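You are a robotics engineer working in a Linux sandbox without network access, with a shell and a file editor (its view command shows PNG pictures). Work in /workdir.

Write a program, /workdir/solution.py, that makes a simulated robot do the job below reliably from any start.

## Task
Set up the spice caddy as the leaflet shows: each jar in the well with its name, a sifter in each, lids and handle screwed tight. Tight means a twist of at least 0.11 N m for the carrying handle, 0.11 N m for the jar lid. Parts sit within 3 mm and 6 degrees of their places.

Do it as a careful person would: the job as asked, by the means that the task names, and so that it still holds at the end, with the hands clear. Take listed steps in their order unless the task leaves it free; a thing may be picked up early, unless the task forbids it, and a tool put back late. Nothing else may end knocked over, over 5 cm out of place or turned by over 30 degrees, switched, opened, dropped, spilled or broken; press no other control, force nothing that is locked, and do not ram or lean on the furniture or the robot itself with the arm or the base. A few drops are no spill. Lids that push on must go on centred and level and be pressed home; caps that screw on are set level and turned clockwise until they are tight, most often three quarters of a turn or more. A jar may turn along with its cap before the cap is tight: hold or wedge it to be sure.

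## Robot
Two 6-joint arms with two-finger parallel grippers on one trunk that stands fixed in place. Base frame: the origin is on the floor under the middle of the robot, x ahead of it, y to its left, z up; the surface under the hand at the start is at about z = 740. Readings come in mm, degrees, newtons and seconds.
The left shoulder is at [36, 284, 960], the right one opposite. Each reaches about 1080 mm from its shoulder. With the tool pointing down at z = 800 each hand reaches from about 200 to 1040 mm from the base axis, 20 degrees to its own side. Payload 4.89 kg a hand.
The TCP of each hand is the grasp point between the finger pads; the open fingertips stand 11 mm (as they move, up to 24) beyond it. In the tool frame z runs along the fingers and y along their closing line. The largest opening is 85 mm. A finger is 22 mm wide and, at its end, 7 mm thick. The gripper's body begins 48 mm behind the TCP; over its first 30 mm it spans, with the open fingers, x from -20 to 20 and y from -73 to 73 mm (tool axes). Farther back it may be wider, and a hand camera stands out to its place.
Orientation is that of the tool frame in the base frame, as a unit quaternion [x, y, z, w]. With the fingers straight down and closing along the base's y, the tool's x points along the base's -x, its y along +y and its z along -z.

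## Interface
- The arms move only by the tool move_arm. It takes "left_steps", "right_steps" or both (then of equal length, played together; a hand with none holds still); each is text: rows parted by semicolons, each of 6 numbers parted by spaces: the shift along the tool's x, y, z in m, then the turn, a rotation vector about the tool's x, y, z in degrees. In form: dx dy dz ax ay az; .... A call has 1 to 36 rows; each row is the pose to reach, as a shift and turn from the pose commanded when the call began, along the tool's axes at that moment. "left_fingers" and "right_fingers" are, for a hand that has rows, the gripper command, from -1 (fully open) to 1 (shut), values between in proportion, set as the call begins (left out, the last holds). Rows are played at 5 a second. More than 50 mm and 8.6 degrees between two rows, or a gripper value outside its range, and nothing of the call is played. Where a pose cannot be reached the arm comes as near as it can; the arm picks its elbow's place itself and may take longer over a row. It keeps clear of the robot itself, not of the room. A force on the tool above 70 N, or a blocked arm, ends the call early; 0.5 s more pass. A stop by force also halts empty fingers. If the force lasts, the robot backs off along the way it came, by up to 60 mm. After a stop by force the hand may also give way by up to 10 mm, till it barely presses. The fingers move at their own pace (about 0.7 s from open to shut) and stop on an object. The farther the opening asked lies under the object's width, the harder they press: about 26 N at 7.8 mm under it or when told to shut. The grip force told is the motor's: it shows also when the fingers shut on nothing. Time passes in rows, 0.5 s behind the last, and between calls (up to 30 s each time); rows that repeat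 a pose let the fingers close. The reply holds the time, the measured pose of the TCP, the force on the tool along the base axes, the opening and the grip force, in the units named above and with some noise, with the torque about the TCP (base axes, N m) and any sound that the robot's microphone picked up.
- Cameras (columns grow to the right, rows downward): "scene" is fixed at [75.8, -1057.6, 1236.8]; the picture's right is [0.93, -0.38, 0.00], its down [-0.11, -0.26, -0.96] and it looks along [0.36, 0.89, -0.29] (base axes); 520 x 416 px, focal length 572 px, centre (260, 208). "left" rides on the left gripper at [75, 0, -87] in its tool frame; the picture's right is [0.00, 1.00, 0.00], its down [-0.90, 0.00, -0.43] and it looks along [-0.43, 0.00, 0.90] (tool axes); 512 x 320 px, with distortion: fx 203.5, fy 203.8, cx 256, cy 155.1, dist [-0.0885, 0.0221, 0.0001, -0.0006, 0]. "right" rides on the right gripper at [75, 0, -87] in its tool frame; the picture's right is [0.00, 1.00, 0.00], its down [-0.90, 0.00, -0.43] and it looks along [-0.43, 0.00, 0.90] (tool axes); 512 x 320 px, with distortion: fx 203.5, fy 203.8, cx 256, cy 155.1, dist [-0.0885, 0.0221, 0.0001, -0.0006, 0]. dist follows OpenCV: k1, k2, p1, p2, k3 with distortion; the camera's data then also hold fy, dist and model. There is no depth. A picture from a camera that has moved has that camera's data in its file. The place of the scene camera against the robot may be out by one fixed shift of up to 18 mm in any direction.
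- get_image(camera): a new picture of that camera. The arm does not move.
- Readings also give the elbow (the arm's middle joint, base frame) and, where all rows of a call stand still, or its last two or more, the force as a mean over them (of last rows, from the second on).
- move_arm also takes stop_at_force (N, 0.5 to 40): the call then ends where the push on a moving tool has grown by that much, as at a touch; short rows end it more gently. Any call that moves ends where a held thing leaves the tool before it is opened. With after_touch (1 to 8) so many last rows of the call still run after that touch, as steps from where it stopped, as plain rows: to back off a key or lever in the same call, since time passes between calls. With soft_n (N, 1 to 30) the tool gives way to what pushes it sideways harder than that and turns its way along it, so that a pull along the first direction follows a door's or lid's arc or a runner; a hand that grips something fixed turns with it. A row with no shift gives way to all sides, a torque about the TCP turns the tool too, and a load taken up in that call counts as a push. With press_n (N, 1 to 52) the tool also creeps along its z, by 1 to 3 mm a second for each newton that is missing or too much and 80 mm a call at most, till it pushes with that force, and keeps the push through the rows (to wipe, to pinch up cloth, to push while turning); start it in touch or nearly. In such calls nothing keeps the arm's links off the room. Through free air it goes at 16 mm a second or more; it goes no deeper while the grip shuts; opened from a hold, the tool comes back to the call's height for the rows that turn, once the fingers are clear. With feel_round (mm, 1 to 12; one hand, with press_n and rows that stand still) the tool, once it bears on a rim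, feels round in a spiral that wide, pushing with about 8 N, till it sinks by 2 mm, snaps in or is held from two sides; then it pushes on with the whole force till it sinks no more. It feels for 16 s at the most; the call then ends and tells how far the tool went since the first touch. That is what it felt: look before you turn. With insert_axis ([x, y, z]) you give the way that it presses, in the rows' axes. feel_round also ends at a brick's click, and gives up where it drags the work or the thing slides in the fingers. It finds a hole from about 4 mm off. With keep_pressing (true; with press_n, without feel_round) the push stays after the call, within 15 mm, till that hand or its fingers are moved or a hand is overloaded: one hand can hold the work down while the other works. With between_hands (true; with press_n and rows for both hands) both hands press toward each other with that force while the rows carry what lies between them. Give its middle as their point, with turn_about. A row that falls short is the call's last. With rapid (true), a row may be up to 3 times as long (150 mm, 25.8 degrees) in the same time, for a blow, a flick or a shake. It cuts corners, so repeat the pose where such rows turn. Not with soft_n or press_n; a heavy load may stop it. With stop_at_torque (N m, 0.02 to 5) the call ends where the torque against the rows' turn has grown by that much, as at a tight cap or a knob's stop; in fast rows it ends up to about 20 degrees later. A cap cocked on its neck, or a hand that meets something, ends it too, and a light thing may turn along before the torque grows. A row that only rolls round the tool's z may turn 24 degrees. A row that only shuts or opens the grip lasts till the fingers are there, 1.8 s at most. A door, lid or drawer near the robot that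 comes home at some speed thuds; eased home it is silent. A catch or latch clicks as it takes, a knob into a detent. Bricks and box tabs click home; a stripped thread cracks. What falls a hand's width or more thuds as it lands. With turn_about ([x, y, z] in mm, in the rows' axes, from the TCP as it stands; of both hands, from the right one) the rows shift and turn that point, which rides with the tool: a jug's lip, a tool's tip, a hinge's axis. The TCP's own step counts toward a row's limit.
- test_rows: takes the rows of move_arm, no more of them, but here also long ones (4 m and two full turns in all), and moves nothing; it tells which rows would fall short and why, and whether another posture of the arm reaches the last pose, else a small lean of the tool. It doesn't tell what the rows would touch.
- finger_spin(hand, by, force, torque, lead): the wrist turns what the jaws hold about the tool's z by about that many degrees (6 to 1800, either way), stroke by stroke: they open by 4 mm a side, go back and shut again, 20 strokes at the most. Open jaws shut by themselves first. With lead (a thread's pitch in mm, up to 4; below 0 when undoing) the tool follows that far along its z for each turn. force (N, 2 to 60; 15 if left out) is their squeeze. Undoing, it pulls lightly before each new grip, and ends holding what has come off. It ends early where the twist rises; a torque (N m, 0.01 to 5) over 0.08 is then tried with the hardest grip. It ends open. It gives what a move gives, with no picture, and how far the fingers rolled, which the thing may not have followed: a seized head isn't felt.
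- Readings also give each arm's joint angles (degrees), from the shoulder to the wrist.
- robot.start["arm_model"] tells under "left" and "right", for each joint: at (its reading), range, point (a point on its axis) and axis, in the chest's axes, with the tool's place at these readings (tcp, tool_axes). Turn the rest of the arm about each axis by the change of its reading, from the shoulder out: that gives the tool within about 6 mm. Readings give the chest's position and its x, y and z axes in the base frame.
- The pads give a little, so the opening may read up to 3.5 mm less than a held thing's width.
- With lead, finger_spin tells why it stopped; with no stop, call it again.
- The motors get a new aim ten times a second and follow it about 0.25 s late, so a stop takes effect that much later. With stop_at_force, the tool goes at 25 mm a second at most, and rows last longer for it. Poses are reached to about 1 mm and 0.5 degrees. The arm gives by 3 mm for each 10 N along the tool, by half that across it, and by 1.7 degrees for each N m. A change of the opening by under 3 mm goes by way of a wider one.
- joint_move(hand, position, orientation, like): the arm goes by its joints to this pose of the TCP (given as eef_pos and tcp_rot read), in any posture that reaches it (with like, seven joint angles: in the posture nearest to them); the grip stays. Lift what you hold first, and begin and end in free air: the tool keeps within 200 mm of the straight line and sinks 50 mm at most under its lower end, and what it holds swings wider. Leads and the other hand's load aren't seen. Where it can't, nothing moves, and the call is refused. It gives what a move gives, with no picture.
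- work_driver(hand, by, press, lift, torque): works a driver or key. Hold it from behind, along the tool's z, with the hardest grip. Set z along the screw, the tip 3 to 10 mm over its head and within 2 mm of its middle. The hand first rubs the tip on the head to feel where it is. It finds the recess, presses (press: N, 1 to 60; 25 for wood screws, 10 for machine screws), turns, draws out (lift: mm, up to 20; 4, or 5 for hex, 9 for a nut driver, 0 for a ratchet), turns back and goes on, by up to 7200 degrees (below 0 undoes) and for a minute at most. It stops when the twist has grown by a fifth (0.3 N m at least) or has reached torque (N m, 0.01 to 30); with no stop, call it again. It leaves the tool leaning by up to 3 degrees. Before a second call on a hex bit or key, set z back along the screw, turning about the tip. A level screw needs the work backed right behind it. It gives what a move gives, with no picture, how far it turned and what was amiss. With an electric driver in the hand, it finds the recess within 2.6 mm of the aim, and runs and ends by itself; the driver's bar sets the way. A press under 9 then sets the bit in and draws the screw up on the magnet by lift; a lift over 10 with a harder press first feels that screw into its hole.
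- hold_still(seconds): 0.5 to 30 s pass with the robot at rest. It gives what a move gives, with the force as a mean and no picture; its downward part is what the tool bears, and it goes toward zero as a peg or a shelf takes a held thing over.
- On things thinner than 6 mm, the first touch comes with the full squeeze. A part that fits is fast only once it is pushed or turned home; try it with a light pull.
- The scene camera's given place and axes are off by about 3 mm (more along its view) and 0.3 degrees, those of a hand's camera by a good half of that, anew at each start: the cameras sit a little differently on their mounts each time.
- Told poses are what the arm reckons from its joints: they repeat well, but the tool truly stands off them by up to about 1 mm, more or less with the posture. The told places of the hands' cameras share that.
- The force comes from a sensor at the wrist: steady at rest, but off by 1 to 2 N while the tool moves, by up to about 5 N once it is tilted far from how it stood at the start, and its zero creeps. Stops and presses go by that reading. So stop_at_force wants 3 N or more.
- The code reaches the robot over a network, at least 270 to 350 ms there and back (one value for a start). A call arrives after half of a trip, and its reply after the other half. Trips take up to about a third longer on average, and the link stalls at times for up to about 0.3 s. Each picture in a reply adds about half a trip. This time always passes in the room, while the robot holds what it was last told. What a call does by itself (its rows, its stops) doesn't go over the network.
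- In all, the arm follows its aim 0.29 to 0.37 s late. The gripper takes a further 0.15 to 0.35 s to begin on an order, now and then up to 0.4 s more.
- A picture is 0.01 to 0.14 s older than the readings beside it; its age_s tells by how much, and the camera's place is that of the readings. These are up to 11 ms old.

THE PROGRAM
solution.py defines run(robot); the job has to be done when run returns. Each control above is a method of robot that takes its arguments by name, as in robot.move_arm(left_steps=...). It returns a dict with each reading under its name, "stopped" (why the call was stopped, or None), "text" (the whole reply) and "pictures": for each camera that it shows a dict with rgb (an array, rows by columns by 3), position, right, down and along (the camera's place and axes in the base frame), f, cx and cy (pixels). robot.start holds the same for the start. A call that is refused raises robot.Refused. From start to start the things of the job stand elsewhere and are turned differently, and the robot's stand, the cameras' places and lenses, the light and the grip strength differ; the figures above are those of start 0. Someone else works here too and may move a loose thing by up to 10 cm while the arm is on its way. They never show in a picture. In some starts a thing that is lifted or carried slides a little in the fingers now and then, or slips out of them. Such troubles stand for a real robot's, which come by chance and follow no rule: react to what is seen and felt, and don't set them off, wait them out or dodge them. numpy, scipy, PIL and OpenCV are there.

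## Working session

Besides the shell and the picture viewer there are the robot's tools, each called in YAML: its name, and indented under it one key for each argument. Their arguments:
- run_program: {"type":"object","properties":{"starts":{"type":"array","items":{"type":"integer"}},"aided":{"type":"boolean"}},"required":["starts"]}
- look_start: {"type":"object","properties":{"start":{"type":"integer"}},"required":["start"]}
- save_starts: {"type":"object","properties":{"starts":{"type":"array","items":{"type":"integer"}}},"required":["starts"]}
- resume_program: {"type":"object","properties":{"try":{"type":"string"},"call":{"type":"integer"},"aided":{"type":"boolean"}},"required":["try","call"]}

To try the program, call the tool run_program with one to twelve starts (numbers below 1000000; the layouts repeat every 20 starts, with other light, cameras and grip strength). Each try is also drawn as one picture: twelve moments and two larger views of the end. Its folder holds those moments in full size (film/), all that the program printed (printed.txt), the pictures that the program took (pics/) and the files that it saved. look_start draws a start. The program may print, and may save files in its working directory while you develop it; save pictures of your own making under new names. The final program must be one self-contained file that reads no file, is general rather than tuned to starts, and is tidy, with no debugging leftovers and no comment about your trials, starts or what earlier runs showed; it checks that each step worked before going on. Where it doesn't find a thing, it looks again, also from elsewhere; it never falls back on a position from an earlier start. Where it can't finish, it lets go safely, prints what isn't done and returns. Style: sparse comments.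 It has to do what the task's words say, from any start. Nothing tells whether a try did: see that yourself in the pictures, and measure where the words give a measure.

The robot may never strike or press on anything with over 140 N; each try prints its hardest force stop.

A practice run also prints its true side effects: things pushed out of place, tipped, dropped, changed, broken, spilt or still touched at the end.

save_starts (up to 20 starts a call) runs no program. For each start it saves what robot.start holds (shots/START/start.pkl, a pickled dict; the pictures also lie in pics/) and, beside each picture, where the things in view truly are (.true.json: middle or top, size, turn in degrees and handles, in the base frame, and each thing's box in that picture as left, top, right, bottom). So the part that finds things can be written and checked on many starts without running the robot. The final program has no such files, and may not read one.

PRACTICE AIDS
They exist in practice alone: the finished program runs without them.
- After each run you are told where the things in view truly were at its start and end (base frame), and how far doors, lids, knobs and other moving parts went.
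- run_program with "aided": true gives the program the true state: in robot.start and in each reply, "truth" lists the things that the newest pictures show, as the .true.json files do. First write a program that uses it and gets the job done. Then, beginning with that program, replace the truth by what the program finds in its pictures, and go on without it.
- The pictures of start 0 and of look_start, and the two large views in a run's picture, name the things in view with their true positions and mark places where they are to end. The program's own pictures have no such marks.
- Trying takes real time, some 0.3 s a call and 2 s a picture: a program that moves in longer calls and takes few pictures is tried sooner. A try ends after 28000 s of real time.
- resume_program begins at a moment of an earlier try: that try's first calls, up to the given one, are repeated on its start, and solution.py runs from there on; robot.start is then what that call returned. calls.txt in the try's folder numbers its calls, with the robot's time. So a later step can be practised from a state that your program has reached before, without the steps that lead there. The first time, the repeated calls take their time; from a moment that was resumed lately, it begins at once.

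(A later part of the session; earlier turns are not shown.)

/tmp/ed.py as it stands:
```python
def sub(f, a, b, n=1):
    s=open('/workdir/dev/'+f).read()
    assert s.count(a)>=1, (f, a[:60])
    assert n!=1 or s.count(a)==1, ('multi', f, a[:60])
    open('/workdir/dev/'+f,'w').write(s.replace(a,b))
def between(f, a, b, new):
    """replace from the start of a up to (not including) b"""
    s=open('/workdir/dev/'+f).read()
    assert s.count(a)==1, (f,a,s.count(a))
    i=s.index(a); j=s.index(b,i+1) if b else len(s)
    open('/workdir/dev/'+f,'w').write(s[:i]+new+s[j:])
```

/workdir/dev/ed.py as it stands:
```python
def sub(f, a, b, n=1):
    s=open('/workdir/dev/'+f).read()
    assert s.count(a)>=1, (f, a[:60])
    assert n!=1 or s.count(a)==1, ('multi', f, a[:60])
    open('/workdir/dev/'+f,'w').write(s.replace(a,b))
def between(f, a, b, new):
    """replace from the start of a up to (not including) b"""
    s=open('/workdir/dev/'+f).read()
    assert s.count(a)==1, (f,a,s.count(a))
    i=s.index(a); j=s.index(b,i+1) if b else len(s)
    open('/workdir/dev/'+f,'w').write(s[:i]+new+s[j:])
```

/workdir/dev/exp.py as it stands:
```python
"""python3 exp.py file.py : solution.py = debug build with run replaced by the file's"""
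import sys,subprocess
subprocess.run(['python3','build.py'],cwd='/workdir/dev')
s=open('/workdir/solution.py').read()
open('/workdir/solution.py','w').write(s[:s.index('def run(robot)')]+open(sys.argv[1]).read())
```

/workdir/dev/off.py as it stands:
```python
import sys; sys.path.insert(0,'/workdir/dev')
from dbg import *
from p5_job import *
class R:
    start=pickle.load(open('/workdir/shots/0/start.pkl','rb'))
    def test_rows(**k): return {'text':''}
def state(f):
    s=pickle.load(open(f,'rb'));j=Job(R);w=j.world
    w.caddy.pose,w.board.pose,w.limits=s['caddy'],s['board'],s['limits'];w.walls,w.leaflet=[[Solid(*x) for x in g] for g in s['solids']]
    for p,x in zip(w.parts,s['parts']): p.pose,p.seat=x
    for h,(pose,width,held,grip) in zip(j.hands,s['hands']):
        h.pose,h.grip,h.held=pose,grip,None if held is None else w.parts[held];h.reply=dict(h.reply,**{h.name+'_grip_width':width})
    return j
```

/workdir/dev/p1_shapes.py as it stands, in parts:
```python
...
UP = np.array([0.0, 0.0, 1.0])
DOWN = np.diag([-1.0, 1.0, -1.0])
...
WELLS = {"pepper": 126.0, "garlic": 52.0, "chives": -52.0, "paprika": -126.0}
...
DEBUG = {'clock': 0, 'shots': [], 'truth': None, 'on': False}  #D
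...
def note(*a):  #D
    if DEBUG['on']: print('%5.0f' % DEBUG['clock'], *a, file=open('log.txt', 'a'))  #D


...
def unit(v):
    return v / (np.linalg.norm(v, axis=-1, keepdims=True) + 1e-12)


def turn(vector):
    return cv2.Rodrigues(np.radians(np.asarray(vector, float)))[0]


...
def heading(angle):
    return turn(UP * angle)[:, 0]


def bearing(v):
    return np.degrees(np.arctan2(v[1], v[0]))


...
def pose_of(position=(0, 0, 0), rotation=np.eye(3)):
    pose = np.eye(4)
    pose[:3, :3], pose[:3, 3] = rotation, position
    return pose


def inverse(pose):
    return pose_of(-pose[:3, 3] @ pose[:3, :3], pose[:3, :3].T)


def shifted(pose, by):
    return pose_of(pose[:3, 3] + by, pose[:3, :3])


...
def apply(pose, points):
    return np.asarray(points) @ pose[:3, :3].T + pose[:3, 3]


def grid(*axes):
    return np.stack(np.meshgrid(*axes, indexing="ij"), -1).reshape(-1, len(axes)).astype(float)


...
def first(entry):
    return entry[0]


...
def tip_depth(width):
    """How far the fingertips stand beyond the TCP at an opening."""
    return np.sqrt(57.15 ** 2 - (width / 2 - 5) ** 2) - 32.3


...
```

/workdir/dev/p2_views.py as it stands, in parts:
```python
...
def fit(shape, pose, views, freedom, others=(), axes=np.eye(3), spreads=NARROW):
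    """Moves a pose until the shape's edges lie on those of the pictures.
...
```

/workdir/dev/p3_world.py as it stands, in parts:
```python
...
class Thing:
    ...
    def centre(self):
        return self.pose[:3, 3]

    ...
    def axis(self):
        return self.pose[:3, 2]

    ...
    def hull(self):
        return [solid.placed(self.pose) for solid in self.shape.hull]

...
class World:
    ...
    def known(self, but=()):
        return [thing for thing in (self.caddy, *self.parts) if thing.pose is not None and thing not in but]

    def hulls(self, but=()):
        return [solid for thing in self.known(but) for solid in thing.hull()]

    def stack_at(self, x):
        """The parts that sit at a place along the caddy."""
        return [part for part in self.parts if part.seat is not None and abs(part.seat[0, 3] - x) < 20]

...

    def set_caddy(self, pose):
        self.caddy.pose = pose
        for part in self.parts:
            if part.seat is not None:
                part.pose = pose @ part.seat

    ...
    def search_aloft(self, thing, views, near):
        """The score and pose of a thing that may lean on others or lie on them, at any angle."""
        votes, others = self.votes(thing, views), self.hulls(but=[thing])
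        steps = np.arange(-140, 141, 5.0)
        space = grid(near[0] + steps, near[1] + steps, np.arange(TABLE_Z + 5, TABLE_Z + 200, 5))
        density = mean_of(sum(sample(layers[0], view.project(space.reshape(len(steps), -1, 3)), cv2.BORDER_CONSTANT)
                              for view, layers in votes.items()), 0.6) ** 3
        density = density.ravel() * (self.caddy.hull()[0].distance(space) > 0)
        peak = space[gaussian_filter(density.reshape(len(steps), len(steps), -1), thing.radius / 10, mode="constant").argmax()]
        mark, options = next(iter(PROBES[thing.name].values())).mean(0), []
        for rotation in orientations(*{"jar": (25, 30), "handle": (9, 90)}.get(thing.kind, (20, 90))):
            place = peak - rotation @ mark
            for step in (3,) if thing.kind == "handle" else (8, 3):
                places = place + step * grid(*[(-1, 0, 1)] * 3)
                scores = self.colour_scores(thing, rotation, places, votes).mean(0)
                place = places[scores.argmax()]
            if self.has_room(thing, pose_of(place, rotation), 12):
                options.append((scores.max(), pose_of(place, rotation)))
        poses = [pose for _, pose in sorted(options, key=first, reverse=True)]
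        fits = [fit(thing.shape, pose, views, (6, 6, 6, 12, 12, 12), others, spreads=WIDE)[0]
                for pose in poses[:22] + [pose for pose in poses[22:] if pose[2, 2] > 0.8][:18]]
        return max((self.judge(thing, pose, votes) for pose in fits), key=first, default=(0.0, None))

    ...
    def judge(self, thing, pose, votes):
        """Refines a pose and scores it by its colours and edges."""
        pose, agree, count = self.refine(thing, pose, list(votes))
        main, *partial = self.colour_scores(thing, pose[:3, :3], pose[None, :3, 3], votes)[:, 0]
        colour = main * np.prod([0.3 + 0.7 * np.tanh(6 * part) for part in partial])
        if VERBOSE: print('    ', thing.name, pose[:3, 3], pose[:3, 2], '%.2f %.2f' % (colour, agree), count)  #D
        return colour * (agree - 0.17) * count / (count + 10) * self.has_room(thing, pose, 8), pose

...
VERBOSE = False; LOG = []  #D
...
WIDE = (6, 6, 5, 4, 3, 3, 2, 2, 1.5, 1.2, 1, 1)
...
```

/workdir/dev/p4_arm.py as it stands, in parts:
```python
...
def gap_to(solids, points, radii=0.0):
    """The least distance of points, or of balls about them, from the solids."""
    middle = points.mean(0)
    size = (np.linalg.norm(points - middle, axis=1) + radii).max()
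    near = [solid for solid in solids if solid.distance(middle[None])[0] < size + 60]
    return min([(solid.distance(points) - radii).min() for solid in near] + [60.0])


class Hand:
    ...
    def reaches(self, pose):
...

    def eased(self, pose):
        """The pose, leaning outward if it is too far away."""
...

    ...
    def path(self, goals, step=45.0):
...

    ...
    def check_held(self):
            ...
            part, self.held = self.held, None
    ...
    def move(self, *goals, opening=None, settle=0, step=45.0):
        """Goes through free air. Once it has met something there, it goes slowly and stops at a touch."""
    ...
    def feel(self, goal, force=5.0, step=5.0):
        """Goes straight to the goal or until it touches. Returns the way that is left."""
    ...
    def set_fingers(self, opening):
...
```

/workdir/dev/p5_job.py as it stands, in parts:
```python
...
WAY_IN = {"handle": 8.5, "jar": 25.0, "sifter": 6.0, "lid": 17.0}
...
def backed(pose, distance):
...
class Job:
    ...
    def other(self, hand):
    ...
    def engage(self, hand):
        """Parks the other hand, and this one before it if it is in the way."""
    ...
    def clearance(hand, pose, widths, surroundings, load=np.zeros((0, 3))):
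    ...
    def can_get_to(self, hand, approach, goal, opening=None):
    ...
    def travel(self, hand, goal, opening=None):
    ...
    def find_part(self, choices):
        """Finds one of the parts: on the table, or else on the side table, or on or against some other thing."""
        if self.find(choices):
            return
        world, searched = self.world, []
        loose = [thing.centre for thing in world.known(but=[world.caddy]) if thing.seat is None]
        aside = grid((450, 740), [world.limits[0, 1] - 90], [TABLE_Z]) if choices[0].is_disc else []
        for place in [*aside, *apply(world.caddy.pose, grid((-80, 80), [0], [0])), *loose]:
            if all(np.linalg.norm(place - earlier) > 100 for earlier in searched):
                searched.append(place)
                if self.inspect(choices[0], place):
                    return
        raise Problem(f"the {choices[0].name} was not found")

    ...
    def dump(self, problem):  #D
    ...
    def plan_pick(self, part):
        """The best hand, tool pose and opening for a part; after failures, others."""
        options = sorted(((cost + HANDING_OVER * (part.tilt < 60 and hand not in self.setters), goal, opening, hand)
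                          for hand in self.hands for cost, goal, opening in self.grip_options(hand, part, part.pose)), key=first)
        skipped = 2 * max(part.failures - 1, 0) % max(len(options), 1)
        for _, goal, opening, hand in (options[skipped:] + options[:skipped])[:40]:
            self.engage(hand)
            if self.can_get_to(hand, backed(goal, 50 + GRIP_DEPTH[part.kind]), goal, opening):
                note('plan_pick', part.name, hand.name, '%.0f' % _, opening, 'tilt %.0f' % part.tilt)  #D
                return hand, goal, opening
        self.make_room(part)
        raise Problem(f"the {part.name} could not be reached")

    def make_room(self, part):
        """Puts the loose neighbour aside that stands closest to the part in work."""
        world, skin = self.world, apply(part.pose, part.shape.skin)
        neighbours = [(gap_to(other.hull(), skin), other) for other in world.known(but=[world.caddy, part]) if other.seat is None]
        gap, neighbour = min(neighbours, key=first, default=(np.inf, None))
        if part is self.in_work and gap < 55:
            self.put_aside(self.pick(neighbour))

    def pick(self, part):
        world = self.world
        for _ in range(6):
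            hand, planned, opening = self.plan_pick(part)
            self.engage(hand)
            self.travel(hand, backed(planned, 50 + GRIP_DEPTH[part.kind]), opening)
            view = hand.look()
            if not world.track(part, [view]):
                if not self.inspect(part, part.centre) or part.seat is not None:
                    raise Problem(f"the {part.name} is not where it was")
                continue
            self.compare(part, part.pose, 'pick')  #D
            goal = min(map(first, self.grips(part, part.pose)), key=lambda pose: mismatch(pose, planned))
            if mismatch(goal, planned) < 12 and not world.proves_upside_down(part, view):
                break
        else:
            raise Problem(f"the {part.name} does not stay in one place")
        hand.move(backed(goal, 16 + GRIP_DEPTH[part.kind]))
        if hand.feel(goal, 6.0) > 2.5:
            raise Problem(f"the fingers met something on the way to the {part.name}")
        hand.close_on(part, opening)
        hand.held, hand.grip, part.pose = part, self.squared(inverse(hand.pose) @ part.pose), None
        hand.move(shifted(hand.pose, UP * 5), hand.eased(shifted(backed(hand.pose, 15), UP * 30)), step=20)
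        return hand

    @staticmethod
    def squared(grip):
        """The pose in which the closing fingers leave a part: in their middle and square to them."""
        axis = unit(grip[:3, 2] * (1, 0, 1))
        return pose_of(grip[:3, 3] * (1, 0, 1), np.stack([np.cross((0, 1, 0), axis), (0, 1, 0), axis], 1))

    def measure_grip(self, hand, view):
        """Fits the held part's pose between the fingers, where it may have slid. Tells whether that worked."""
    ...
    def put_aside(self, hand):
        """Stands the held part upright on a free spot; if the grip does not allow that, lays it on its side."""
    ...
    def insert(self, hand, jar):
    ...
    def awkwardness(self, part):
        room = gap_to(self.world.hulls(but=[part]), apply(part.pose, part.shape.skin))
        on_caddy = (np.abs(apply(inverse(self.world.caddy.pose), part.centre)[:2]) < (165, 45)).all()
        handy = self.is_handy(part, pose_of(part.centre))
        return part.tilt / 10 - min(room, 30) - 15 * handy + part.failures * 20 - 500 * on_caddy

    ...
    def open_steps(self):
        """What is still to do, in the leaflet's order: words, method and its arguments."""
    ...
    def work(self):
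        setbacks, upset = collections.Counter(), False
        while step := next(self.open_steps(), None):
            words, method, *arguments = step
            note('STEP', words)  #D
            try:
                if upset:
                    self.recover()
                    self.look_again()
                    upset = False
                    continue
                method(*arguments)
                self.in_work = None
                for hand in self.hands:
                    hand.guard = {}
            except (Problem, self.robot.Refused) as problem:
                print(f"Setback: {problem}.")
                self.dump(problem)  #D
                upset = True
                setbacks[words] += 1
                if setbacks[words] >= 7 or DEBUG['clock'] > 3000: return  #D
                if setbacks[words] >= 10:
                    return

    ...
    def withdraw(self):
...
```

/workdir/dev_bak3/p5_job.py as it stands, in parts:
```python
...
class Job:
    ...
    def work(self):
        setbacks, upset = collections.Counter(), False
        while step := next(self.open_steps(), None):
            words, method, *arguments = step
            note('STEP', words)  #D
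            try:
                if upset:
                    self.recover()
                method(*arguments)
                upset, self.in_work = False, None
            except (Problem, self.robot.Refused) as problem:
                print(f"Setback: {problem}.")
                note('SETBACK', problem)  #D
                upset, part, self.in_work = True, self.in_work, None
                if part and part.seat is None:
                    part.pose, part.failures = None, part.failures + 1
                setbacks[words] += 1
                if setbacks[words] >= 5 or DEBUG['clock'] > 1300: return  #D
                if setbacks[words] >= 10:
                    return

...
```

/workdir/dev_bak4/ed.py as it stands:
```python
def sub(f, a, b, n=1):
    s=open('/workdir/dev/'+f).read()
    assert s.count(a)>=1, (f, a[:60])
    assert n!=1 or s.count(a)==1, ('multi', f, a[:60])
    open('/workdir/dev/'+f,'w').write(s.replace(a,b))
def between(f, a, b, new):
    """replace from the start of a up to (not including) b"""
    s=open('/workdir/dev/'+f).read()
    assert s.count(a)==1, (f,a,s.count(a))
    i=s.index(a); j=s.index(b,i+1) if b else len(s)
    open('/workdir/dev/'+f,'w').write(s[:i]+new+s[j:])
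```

View /tmp/a.png

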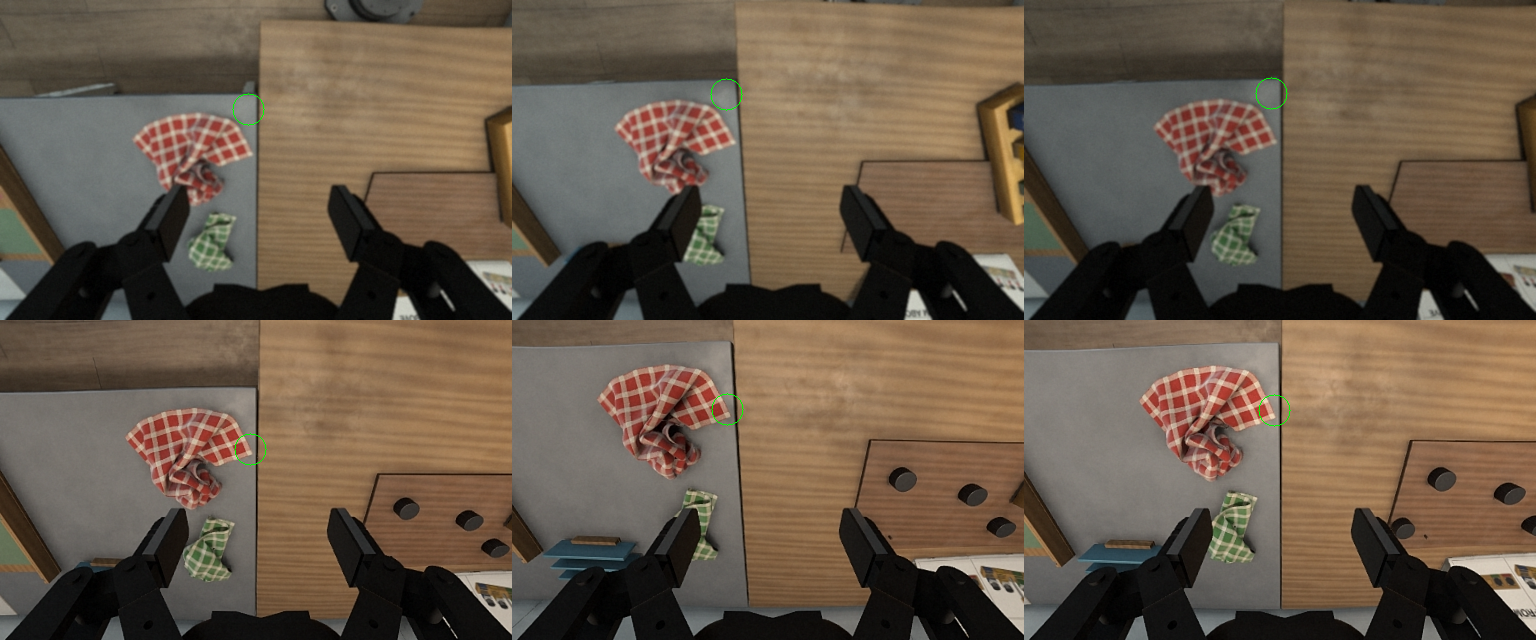

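```bash
cd /workdir; cp -r dev dev_bak5; cd dev; grep -n "def tip_depth" -B2 -A28 p1_shapes.py; grep -n "class HandleShape" -A32 p1_shapes.py; grep -n "^class Shape" -A22 p1_shapes.py; cat > /tmp/e.py <<'E'
import sys; sys.path.insert(0,"/workdir/dev")
from ed import *
f='p3_world.py'
sub(f,'''    def set_caddy(self, pose):''','''    def over_caddy(self, point):
        return (np.abs(apply(inverse(self.caddy.pose), point)[:2]) < (165, 45)).all()

    def set_caddy(self, pose):''')
sub(f,'''        fits = [fit(thing.shape, pose, views, (6, 6, 6, 12, 12, 12), others, spreads=WIDE)[0]
                for pose in poses[:22] + [pose for pose in poses[22:] if pose[2, 2] > 0.8][:18]]
''','''        poses = poses[:22] + [pose for pose in poses[22:] if pose[2, 2] > 0.8][:18]
        if thing.kind == "jar":
            poses += [self.caddy.pose @ pose_of((x, 0, -12), turn(heading(angle) * 16)) @ pose_of(UP * 50)
                      for x in WELLS.values() if not self.stack_at(x) for angle in range(0, 360, 90)]
        fits = [fit(thing.shape, pose, views, (6, 6, 6, 12, 12, 12), others, spreads=WIDE)[0] for pose in poses]
''')
sub(f,'''        if VERBOSE: print('    ', thing.name''','''        # A jar may look like the caddy behind it, and much on the side table looks like a lid.
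        if thing.kind == "jar" and agree > 0.4 and count > 100 and self.over_caddy(pose[:3, 3]):
            colour = max(colour, 0.6)
        elif pose[1, 3] < self.limits[0, 1]:
            colour /= 2
        if VERBOSE: print('    ', thing.name''')
f='p5_job.py'
sub(f,'''        on_caddy = (np.abs(apply(inverse(self.world.caddy.pose), part.centre)[:2]) < (165, 45)).all()
''','')
sub(f,'- 500 * on_caddy','- 500 * self.world.over_caddy(part.centre)')
sub(f,'[*aside, *apply(world.caddy.pose, grid((-80, 80), [0], [0])), *loose]','[*apply(world.caddy.pose, grid((-80, 80), [0], [0])), *aside, *loose]')
sub(f,'on the table, or else on the side table, or on or against some other thing.','on the table, or else at the caddy, on the side table or against some other thing.')
between(f,'    def make_room','    def pick(self','''    def make_room(self, part):
        """Puts the nearest loose neighbour of the part aside, or else pushes the part into the open."""
        world, skin = self.world, apply(part.pose, part.shape.skin)
        neighbours = [(gap_to(other.hull(), skin), other) for other in world.known(but=[world.caddy, part]) if other.seat is None]
        gap, neighbour = min(neighbours, key=first, default=(np.inf, None))
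        if gap < 55 and part.failures < 4:
            self.put_aside(self.pick(neighbour))
        elif part.failures and gap_to(world.hulls(but=[part]) + world.leaflet + world.walls[:2], skin) < 40:
            self.push_free(part)

    def ways_out(self, part, body):
        """Level shifts that give the points of a part more room, the best first."""
        world = self.world
        things, found = world.hulls(but=[part]) + world.leaflet + world.walls, []
        barriers = things + world.board.hull()
        for way in (heading(angle) * distance for angle in range(0, 360, 15) for distance in (45, 70)):
            room = gap_to(things, body + way)
            if room > gap_to(things, body) + 12 and all(
                    gap_to([solid], np.vstack([body + way * along for along in (0.25, 0.5, 0.75, 1)]))
                    > min(gap_to([solid], body), 0) - 3 for solid in barriers):
                found.append((np.linalg.norm(way) / 5 - min(room, 40), way))
        return list(map(second, sorted(found, key=first)))

    def pushes(self, part):
        """Pushes of the part's thick end for which the shut fingers have room: hand, start pose and shift."""
        spot, skin = apply(part.pose, UP * 60 * (part.kind == "handle")), apply(part.pose, part.shape.skin)
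        body = skin[np.linalg.norm(skin - spot, axis=1) < 30] if part.kind == "handle" else skin
        spot[2] = min(spot[2], body[:, 2].min() + 14)
        for way, lean, roll, hand in itertools.product(self.ways_out(part, body), (0, 30, 60), (0, 90, 180, 270), self.hands):
            rotation = turn(UP * bearing(way)) @ turn((0, -lean, 0)) @ turn(UP * roll) @ DOWN
            in_line = body[np.abs((body - spot) @ unit(np.cross(UP, way))) < 14]
            tip = spot + unit(way) * (((in_line - spot) @ unit(way)).min() - 17)
            start, surroundings = pose_of(tip - rotation[:, 2] * tip_depth(0), rotation), self.surroundings(hand, but=[part])
            poses = [backed(start, 90), backed(start, 45), start, shifted(start, way / 2), shifted(start, way)]
            if all(map(hand.reaches, poses)) and all(self.clearance(hand, pose, [0], surroundings) > 1 for pose in poses):
                yield hand, start, way

    def push_free(self, part):
        for hand, start, way in itertools.islice(self.pushes(part), 12):
            self.engage(hand)
            if self.can_get_to(hand, backed(start, 90), start):
                note('push', part.name, hand.name, start[:3, 3], start[:3, 2], way)  #D
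                self.travel(hand, backed(start, 90), 0)
                if not hand.feel(start):
                    hand.feel(shifted(start, way), 6.0, 3.0)
                    part.pose = shifted(part.pose, (hand.pose - start)[:3, 3])
                    hand.move(start, step=10)
                hand.move(backed(start, 90), step=20)
                return

''')
sub(f,'''        self.make_room(part)
''','''        if part is self.in_work:
            self.make_room(part)
''')
E
python3 /tmp/e.py; cat > /tmp/t.py <<'E'
import sys; sys.path.insert(0,"/workdir/dev")
from off import *
import glob,time
for f in sorted(glob.glob('/workdir/runs/026_start2/state*.pkl'))+sorted(glob.glob('/workdir/runs/026_start3/state*.pkl')):
    job=state(f);w=job.world
    for p in w.parts:
        if p.pose is not None and p.seat is None and gap_to(w.caddy.hull(),apply(p.pose,p.shape.skin))<15:
            t=time.time();o=list(itertools.islice(job.pushes(p),3))
            print(f[14:],p.name,apply(inverse(w.caddy.pose),p.centre),p.axis@w.caddy.pose[:3,:3],[(h.name,s[:3,2].round(1).tolist(),(y@w.caddy.pose[:3,:3]).round().tolist()) for h,s,y in o],'%.1f'%(time.time()-t))
E
python3 /tmp/t.py
```

```text
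287-
288-
289:def tip_depth(width):
290-    """How far the fingertips stand beyond the TCP at an opening."""
291-    return np.sqrt(57.15 ** 2 - (width / 2 - 5) ** 2) - 32.3
292-
293-
294-def pad_shape():
295-    """The outline of the open pads as the hand's camera sees it."""
296-    tip, edges = tip_depth(85), []
297-    for s in (-1, 1):
298-        edges += [line((10, 42.5 * s, tip - 2.7), (10, 49.5 * s, tip - 2.7), UP, 0.8)[1:-1],
299-                  line((8, 42.5 * s, tip), (-8, 42.5 * s, tip), (0, -s, 0), 2),
300-                  line((-11, 42.5 * s, tip - 5), (-11, 42.5 * s, tip - 37.5), (0, -s, 0), 2)]
301-    return Shape([], edges)
302-
303-
304-@functools.lru_cache(None)
305-def gripper_solids(width):
306-    half, tip = width / 2, tip_depth(width)
307-    swing = 41.1 - np.degrees(np.arcsin((half - 5) / 57.15))
308-    elbow = np.array([30.6, -83.1]) + (turn(UP * swing) @ [31.5, -4.1, 0])[:2]
309-    knuckle, heel = (half + 7.7, tip - 44.3), (half + 25.6, tip - 50.8)
310-    solids = [box((-20, 20), (-40, 40), (-100, -68)), box((-38, 38), (-36, 36), (-100, -80)),
311-              cylinder(40, -190, -100), box((-55, -28), (-20, 20), (-120, -83))]
312-    for s in (-1, 1):
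313-        solids += [box((-11, 11), (half * s, (half + 7) * s), (tip - 37.5, tip)),
314-                   box((-8, 8), ((half + 7) * s, (half + 14) * s), (tip - 44, tip - 6))]
315-        for a, b, size in (((12.7, -76.6), knuckle, 39), (knuckle, heel, 27), (heel, elbow, 27), (elbow, (30.6, -83.1), 27)):
316-            solids.append(link((a[0] * s, a[1]), (b[0] * s, b[1]), size, 12))
317-    return solids
227:class HandleShape(Shape):
228-    KNOB = np.array([(8, 45), (16, 51), (16, 71.3), (12.7, 75)])
229-
230-    def __init__(self):
231-        solids = [cylinder(16, 51, 71, "bamboo"), cylinder(6, -61, 45), cylinder(10, -75, -61)]
232-        edges = [circle(10, -75, count=24), circle(10, -61, count=24)]
233-        super().__init__(solids, edges, [cylinder(16, 45, 75)] + solids[1:])
234-
235-    def outline(self, eye):
236-        """Adds the outline of the knob, which is turned from a profile of radii and heights."""
237-        sight = unit(UP * 60 - eye)
238-        side = unit(np.cross(sight, UP + 1e-6))
239-        out = circle(1, 0, count=48)[:, :2] @ [side, np.cross(sight, side)]
240-        for _ in range(3):
241-            ring = self.KNOB[(np.column_stack([np.hypot(*out.T[:2]), out[:, 2]]) @ self.KNOB.T).argmax(1)]
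242-            points = ring[:, :1] * unit(out * (1, 1, 0)) + ring[:, 1:] * UP
243-            sight = unit(points - eye)
244-            out = unit(out - sight * (out * sight).sum(1, keepdims=True))
245-        rest = super().outline(eye)
246-        rest = rest[~hidden([cylinder(14.5, 48, 74)], eye, rest[:, :3], 0)]
247-        return np.vstack([rest, np.hstack([points, np.cross(sight, out), 0 * out])])
248-
249-
250-def caddy_shape():
251-    """Its origin is the middle of the top face."""
252-    edges = [rectangle(0, 0, -1.5, 161.65, 39.65, 4)]
253-    solids = [box((-161.6, 161.6), (-39.6, 39.6), (-35, -1.5), "bamboo")]
254-    for spice, x in WELLS.items():
255-        edges.append(rectangle(x, 0, 0, 22.5, 22.5, 4))
256-        if LABELS[spice] != "yellow":
257-            edges.append(rectangle(x, -31.35, 0.4, 25.85, 5.15, 2.5))
258-        solids.append(box((x - 26, x + 26), (-37, -26), (-1, 0.3), LABELS[spice]))
259-        solids.append(box((x - 26, x + 26), (-39.7, -39), (-28.5, -6.5), LABELS[spice]))
200:class Shape:
201-    """solids are what is seen, hull is what is touched. tone: the outside is lighter (1) or darker (-1)."""
202-
203-    def __init__(self, solids, edges, hull=None, tone=0):
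204-        self.solids, self.hull = solids, hull or solids
205-        self.edges, self.tone = np.vstack(edges), tone
206-        self.colours = tuple(sorted({solid.colour for solid in solids if solid.colour}))
207-
208-    @functools.cached_property
209-    def skin(self):
210-        return np.vstack([solid.surface(8) for solid in self.hull])
211-
212-    def outline(self, eye):
213-        """The edges that show from a place in the shape's own frame."""
214-        edges = [self.edges]
215-        reach = np.hypot(eye[0], eye[1])
216-        for solid in self.solids:
217-            radius, _, half = solid.half
218-            if solid.is_round and reach > 1.3 * radius:
219-                for side in (-1, 1):
220-                    out = heading(bearing(eye) + side * np.degrees(np.arccos(radius / reach)))
221-                    middle = solid.pose[:3, 3] + out * radius
222-                    edges.append(line(middle - UP * half, middle + UP * half, out * self.tone))
026_start2/state191.pkl handle [-62.70 -58.76 -27.72] [-0.98 -0.19  0.09] [('left', [0.0, 0.0, -1.0], [66.0, -23.0, -4.0]), ('right', [0.0, 0.0, -1.0], [66.0, -23.0, -4.0]), ('left', [0.0, 0.0, -1.0], [66.0, -23.0, -4.0])] 3.3
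026_start2/state211.pkl handle [-64.89 -51.32 -10.07] [-0.94 -0.30 -0.17] [('left', [0.0, 0.0, -1.0], [66.0, -23.0, -4.0]), ('right', [0.0, 0.0, -1.0], [66.0, -23.0, -4.0]), ('left', [0.0, 0.0, -1.0], [66.0, -23.0, -4.0])] 3.0
026_start2/state224.pkl handle [-65.02 -50.97  -9.58] [-0.94 -0.30 -0.17] [('left', [0.0, 0.0, -1.0], [66.0, -23.0, -4.0]), ('right', [0.0, 0.0, -1.0], [66.0, -23.0, -4.0]), ('left', [0.0, 0.0, -1.0], [66.0, -23.0, -4.0])] 3.7
026_start2/state316.pkl handle [-62.73 -58.88 -27.89] [-0.98 -0.18  0.11] [('left', [0.0, 0.0, -1.0], [66.0, -23.0, -4.0]), ('right', [0.0, 0.0, -1.0], [66.0, -23.0, -4.0]), ('left', [0.0, 0.0, -1.0], [66.0, -23.0, -4.0])] 3.4
026_start2/state77.pkl handle [-63.10 -58.79 -27.63] [-0.98 -0.20  0.08] [('left', [0.0, 0.0, -1.0], [66.0, -23.0, -3.0]), ('right', [0.0, 0.0, -1.0], [66.0, -23.0, -3.0]), ('left', [0.0, 0.0, -1.0], [66.0, -23.0, -3.0])] 3.2
026_start2/state97.pkl handle [-65.20 -51.07  -8.61] [-0.93 -0.31 -0.20] [('left', [0.0, 0.0, -1.0], [66.0, -23.0, -4.0]), ('right', [0.0, 0.0, -1.0], [66.0, -23.0, -4.0]), ('left', [0.0, 0.0, -1.0], [66.0, -23.0, -4.0])] 3.1
026_start3/state1029.pkl sifter [95.28  3.74 19.39] [ 0.99 -0.16 -0.05] [] 1.2
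026_start3/state1039.pkl sifter [95.48  3.78 19.93] [ 0.99 -0.14 -0.05] [] 1.2
026_start3/state1050.pkl sifter [95.75  3.90 20.29] [ 0.99 -0.13 -0.05] [] 1.3
026_start3/state1161.pkl sifter [95.27  3.67 18.07] [ 0.99 -0.16 -0.04] [] 1.2
026_start3/state502.pkl sifter [97.68  3.25 18.60] [-0.97 -0.04  0.26] [] 1.5
026_start3/state513.pkl sifter [97.98  2.79 13.42] [-0.85 -0.03  0.53] [] 1.2
026_start3/state891.pkl sifter [95.24  3.77 18.57] [ 0.99 -0.16 -0.05] [] 1.2
026_start3/state902.pkl sifter [95.72  4.04 19.71] [ 0.99 -0.13 -0.04] [] 1.4
026_start3/state913.pkl sifter [95.32  3.32 18.72] [ 0.99 -0.10 -0.04] [] 1.2
```

```bash
cd /workdir/dev; grep -n "def jar_shape" -A14 p1_shapes.py; cat > /tmp/t2.py <<'E'
import sys; sys.path.insert(0,"/workdir/dev")
from off import *
job=state('/workdir/runs/026_start3/state1029.pkl');w=job.world
part=[p for p in w.sifters if p.seat is None and p.pose is not None][0]
body=apply(part.pose,part.shape.skin);C=w.caddy.pose
ways=job.ways_out(part,body);print([(y@C[:3,:3]).round().tolist() for y in ways])
for way in ways[:2]+[C[:3,1]*50,-C[:3,1]*50]:
  for dz in (14,24):
    spot=part.centre.copy();spot[2]=body[:,2].min()+dz
    for dx in (0,-6):
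      for lean,roll in itertools.product((30,60,75),(0,90,180,270)):
        hand=job.hands[0]
        rotation = turn(UP * bearing(way)) @ turn((0, -lean, 0)) @ turn(UP * roll) @ DOWN
        tip = spot + unit(way) * (-17 - 17)+dx*C[:3,0]
        start=pose_of(tip - rotation[:, 2] * tip_depth(0), rotation)
        poses = [backed(start, 90), backed(start, 45), start, shifted(start, way / 2), shifted(start, way)]
        for hand in job.hands:
            c=[round(job.clearance(hand,p,[0],job.surroundings(hand,but=[part]))) for p in poses]
            if min(c)>-4: print((way@C[:3,:3]).round(),dz,dx,lean,roll,hand.name,all(map(hand.reaches,poses)),c)
E
python3 /tmp/t2.py
```

```text
263:def jar_shape(spice):
264-    solids = [box((-20, 20), (-20, 20), (-47, 26), CONTENTS[spice]), cylinder(14, 26, 33, CONTENTS[spice])]
265-    edges = [circle(18.2, 50, -1), circle(15, 50, 1), circle(18.2, 34, -1, count=24), circle(15, 34.3, 1, count=24)]
266-    side = np.vstack([loop([(22, -19, -15.2), (22, 19, -15.2), (22, 19, 19.5), (22, -19, 19.5)]),
267-                      line((20, -18, -47), (20, 18, -47)), line((20, -18, 26), (20, 18, 26)),
268-                      line((19.9, 19.9, -47), (19.9, 19.9, -15), step=6)])
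269-    for angle in (0, 90, 180, 270):
270-        label = box((21, 22), (-19, 19), (-15.5, 18.5), LABELS[spice])
271-        solids.append(label.placed(pose_of(rotation=turn(UP * angle))))
272-        edges.append(turned(side, angle))
273-    return Shape(solids, edges, [box((-22, 22), (-22, 22), (-50, 32)), cylinder(18.2, 32, 50)])
274-
275-
276-def sifter_shape():
277-    edges = [circle(17.5, 7, -1), circle(17.5, -1, -1), circle(14.25, -7, -1, count=20)]
[[11.0, 69.0, 1.0], [-7.0, 70.0, -0.0], [-25.0, 66.0, -1.0], [-11.0, -69.0, -1.0]]
[  0.00 -50.00   0.00] 14 0 75 90 left False [50, 47, 8, -3, -3]
[  0.00 -50.00   0.00] 14 0 75 90 right False [50, 47, 8, -3, -3]
[  0.00 -50.00   0.00] 14 0 75 270 left False [50, 47, 8, -3, -3]
[  0.00 -50.00   0.00] 14 0 75 270 right False [50, 47, 8, -3, -3]
[  0.00 -50.00   0.00] 14 -6 75 90 left False [50, 47, 8, 3, -1]
[  0.00 -50.00   0.00] 14 -6 75 90 right False [50, 47, 8, 3, -1]
[  0.00 -50.00   0.00] 14 -6 75 180 left False [50, 47, 5, 0, 0]
[  0.00 -50.00   0.00] 14 -6 75 180 right False [50, 47, 5, 0, 0]
[  0.00 -50.00   0.00] 14 -6 75 270 left False [50, 47, 8, 3, -1]
[  0.00 -50.00   0.00] 14 -6 75 270 right False [50, 47, 8, 3, -1]
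[  0.00 -50.00   0.00] 24 0 60 90 left True [50, 50, 12, -2, -3]
[  0.00 -50.00   0.00] 24 0 60 90 right False [50, 50, 12, -2, -3]
[  0.00 -50.00   0.00] 24 0 60 270 left True [50, 50, 12, -2, -3]
[  0.00 -50.00   0.00] 24 0 60 270 right True [50, 50, 12, -2, -3]
[  0.00 -50.00   0.00] 24 0 75 90 left False [50, 50, 14, -2, -2]
[  0.00 -50.00   0.00] 24 0 75 90 right False [50, 50, 14, -2, -2]
[  0.00 -50.00   0.00] 24 0 75 270 left False [50, 50, 14, -2, -2]
[  0.00 -50.00   0.00] 24 0 75 270 right False [50, 50, 14, -2, -2]
[  0.00 -50.00   0.00] 24 -6 60 0 left True [50, 49, 13, 0, -2]
[  0.00 -50.00   0.00] 24 -6 60 0 right True [50, 49, 13, 0, -2]
[  0.00 -50.00   0.00] 24 -6 60 90 left True [50, 50, 13, 3, -2]
[  0.00 -50.00   0.00] 24 -6 60 90 right False [50, 50, 13, 3, -2]
[  0.00 -50.00   0.00] 24 -6 60 180 left True [50, 50, 13, 0, -2]
[  0.00 -50.00   0.00] 24 -6 60 180 right True [50, 50, 13, 0, -2]
[  0.00 -50.00   0.00] 24 -6 60 270 left True [50, 50, 13, 3, -2]
[  0.00 -50.00   0.00] 24 -6 60 270 right True [50, 50, 13, 3, -2]
[  0.00 -50.00   0.00] 24 -6 75 90 left False [50, 50, 14, 3, -1]
[  0.00 -50.00   0.00] 24 -6 75 90 right False [50, 50, 14, 3, -1]
[  0.00 -50.00   0.00] 24 -6 75 180 left False [50, 50, 15, 0, 0]
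[  0.00 -50.00   0.00] 24 -6 75 180 right False [50, 50, 15, 0, 0]
[  0.00 -50.00   0.00] 24 -6 75 270 left False [50, 50, 14, 3, -1]
[  0.00 -50.00   0.00] 24 -6 75 270 right False [50, 50, 14, 3, -1]
```

```bash
cd /workdir/dev; cat > /tmp/e.py <<'E'
import sys; sys.path.insert(0,"/workdir/dev")
from ed import *
f='p5_job.py'
sub(f,'(0, 30, 60), (0, 90, 180, 270), self.hands)','(0, 30), (0, 90, 180, 270), self.hands)')
sub(f,'''            if all(map(hand.reaches, poses)) and all(self.clearance(hand, pose, [0], surroundings) > 1 for pose in poses):
''','''            if gap_to(part.hull(), hand.skin(start, 0)) > 2 and all(
                    hand.reaches(pose) and self.clearance(hand, pose, [0], surroundings) > 1 for pose in poses):
''')
E
python3 /tmp/e.py; python3 /tmp/t.py | head -6
cat > x_r2.py <<'E'
def run(robot):
    import pickle
    DEBUG['on']=True
    job=Job(robot);w=job.world;rng=np.random.default_rng(int(abs(robot.start['left_eef_pos'][0])*10)+int(robot.start['pictures']['left']['rgb'].sum()%1000))
    drop={'handle':2,**{j.name:1 for j in w.jars}}
    low=job.lower_into;steps=job.open_steps
    def lower_into(hand,seat):
        k=hand.held.kind
        if drop[hand.held.name]:
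            drop[hand.held.name]-=1;hand.held.failures=0
            goal=w.caddy.pose@seat@inverse(hand.grip);h=WAY_IN[k]+rng.uniform(10,35)
            off=rng.normal(0,rng.choice([4,4,20]),2)
            if k=='jar': off=(w.caddy.pose[:3,:3]@(abs(off[0])*np.sign(seat[0,3]),off[1],0))[:2]
            hand.move(shifted(goal,w.caddy.axis*(h+60*(np.hypot(*off)>12))+(*off,0)),settle=2,step=25);note('INJECT drop',k,h,off)
            hand.set_fingers(2*hand.held.radius+12);hand.move(hand.eased(shifted(hand.pose,UP*60)));hand.set_fingers(0);hand.check_held()
        return low(hand,seat)
    job.lower_into=lower_into
    job.open_steps=lambda:(s for s in steps() if 'sifter' not in s[0] and 'lid' not in s[0])
    try: job.work();job.withdraw()
    finally: pickle.dump(DEBUG['shots'],open('shots.pkl','wb'))
    todo = [step[0] for step in job.open_steps()]
    print(f"Not done: {'; '.join(todo)}." if todo else "Handle and jars are in.")
E
sed -i "s/DEBUG\['clock'\] > 3000/DEBUG['clock'] > 1300/" p5_job.py; python3 exp.py x_r2.py; sed -i "s/DEBUG\['clock'\] > 1300/DEBUG['clock'] > 3000/" p5_job.py
```

```text
026_start2/state191.pkl handle [-62.70 -58.76 -27.72] [-0.98 -0.19  0.09] [('left', [0.0, 0.0, -1.0], [66.0, -23.0, -4.0]), ('right', [0.0, 0.0, -1.0], [66.0, -23.0, -4.0]), ('left', [0.0, 0.0, -1.0], [66.0, -23.0, -4.0])] 2.7
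026_start2/state211.pkl handle [-64.89 -51.32 -10.07] [-0.94 -0.30 -0.17] [('left', [0.0, 0.0, -1.0], [66.0, -23.0, -4.0]), ('right', [0.0, 0.0, -1.0], [66.0, -23.0, -4.0]), ('left', [0.0, 0.0, -1.0], [66.0, -23.0, -4.0])] 2.4
026_start2/state224.pkl handle [-65.02 -50.97  -9.58] [-0.94 -0.30 -0.17] [('left', [0.0, 0.0, -1.0], [66.0, -23.0, -4.0]), ('right', [0.0, 0.0, -1.0], [66.0, -23.0, -4.0]), ('left', [0.0, 0.0, -1.0], [66.0, -23.0, -4.0])] 2.2
026_start2/state316.pkl handle [-62.73 -58.88 -27.89] [-0.98 -0.18  0.11] [('left', [0.0, 0.0, -1.0], [66.0, -23.0, -4.0]), ('right', [0.0, 0.0, -1.0], [66.0, -23.0, -4.0]), ('left', [0.0, 0.0, -1.0], [66.0, -23.0, -4.0])] 3.0
026_start2/state77.pkl handle [-63.10 -58.79 -27.63] [-0.98 -0.20  0.08] [('left', [0.0, 0.0, -1.0], [66.0, -23.0, -3.0]), ('right', [0.0, 0.0, -1.0], [66.0, -23.0, -3.0]), ('left', [0.0, 0.0, -1.0], [66.0, -23.0, -3.0])] 3.1
026_start2/state97.pkl handle [-65.20 -51.07  -8.61] [-0.93 -0.31 -0.20] [('left', [0.0, 0.0, -1.0], [66.0, -23.0, -4.0]), ('right', [0.0, 0.0, -1.0], [66.0, -23.0, -4.0]), ('left', [0.0, 0.0, -1.0], [66.0, -23.0, -4.0])] 2.7
2118 lines
```

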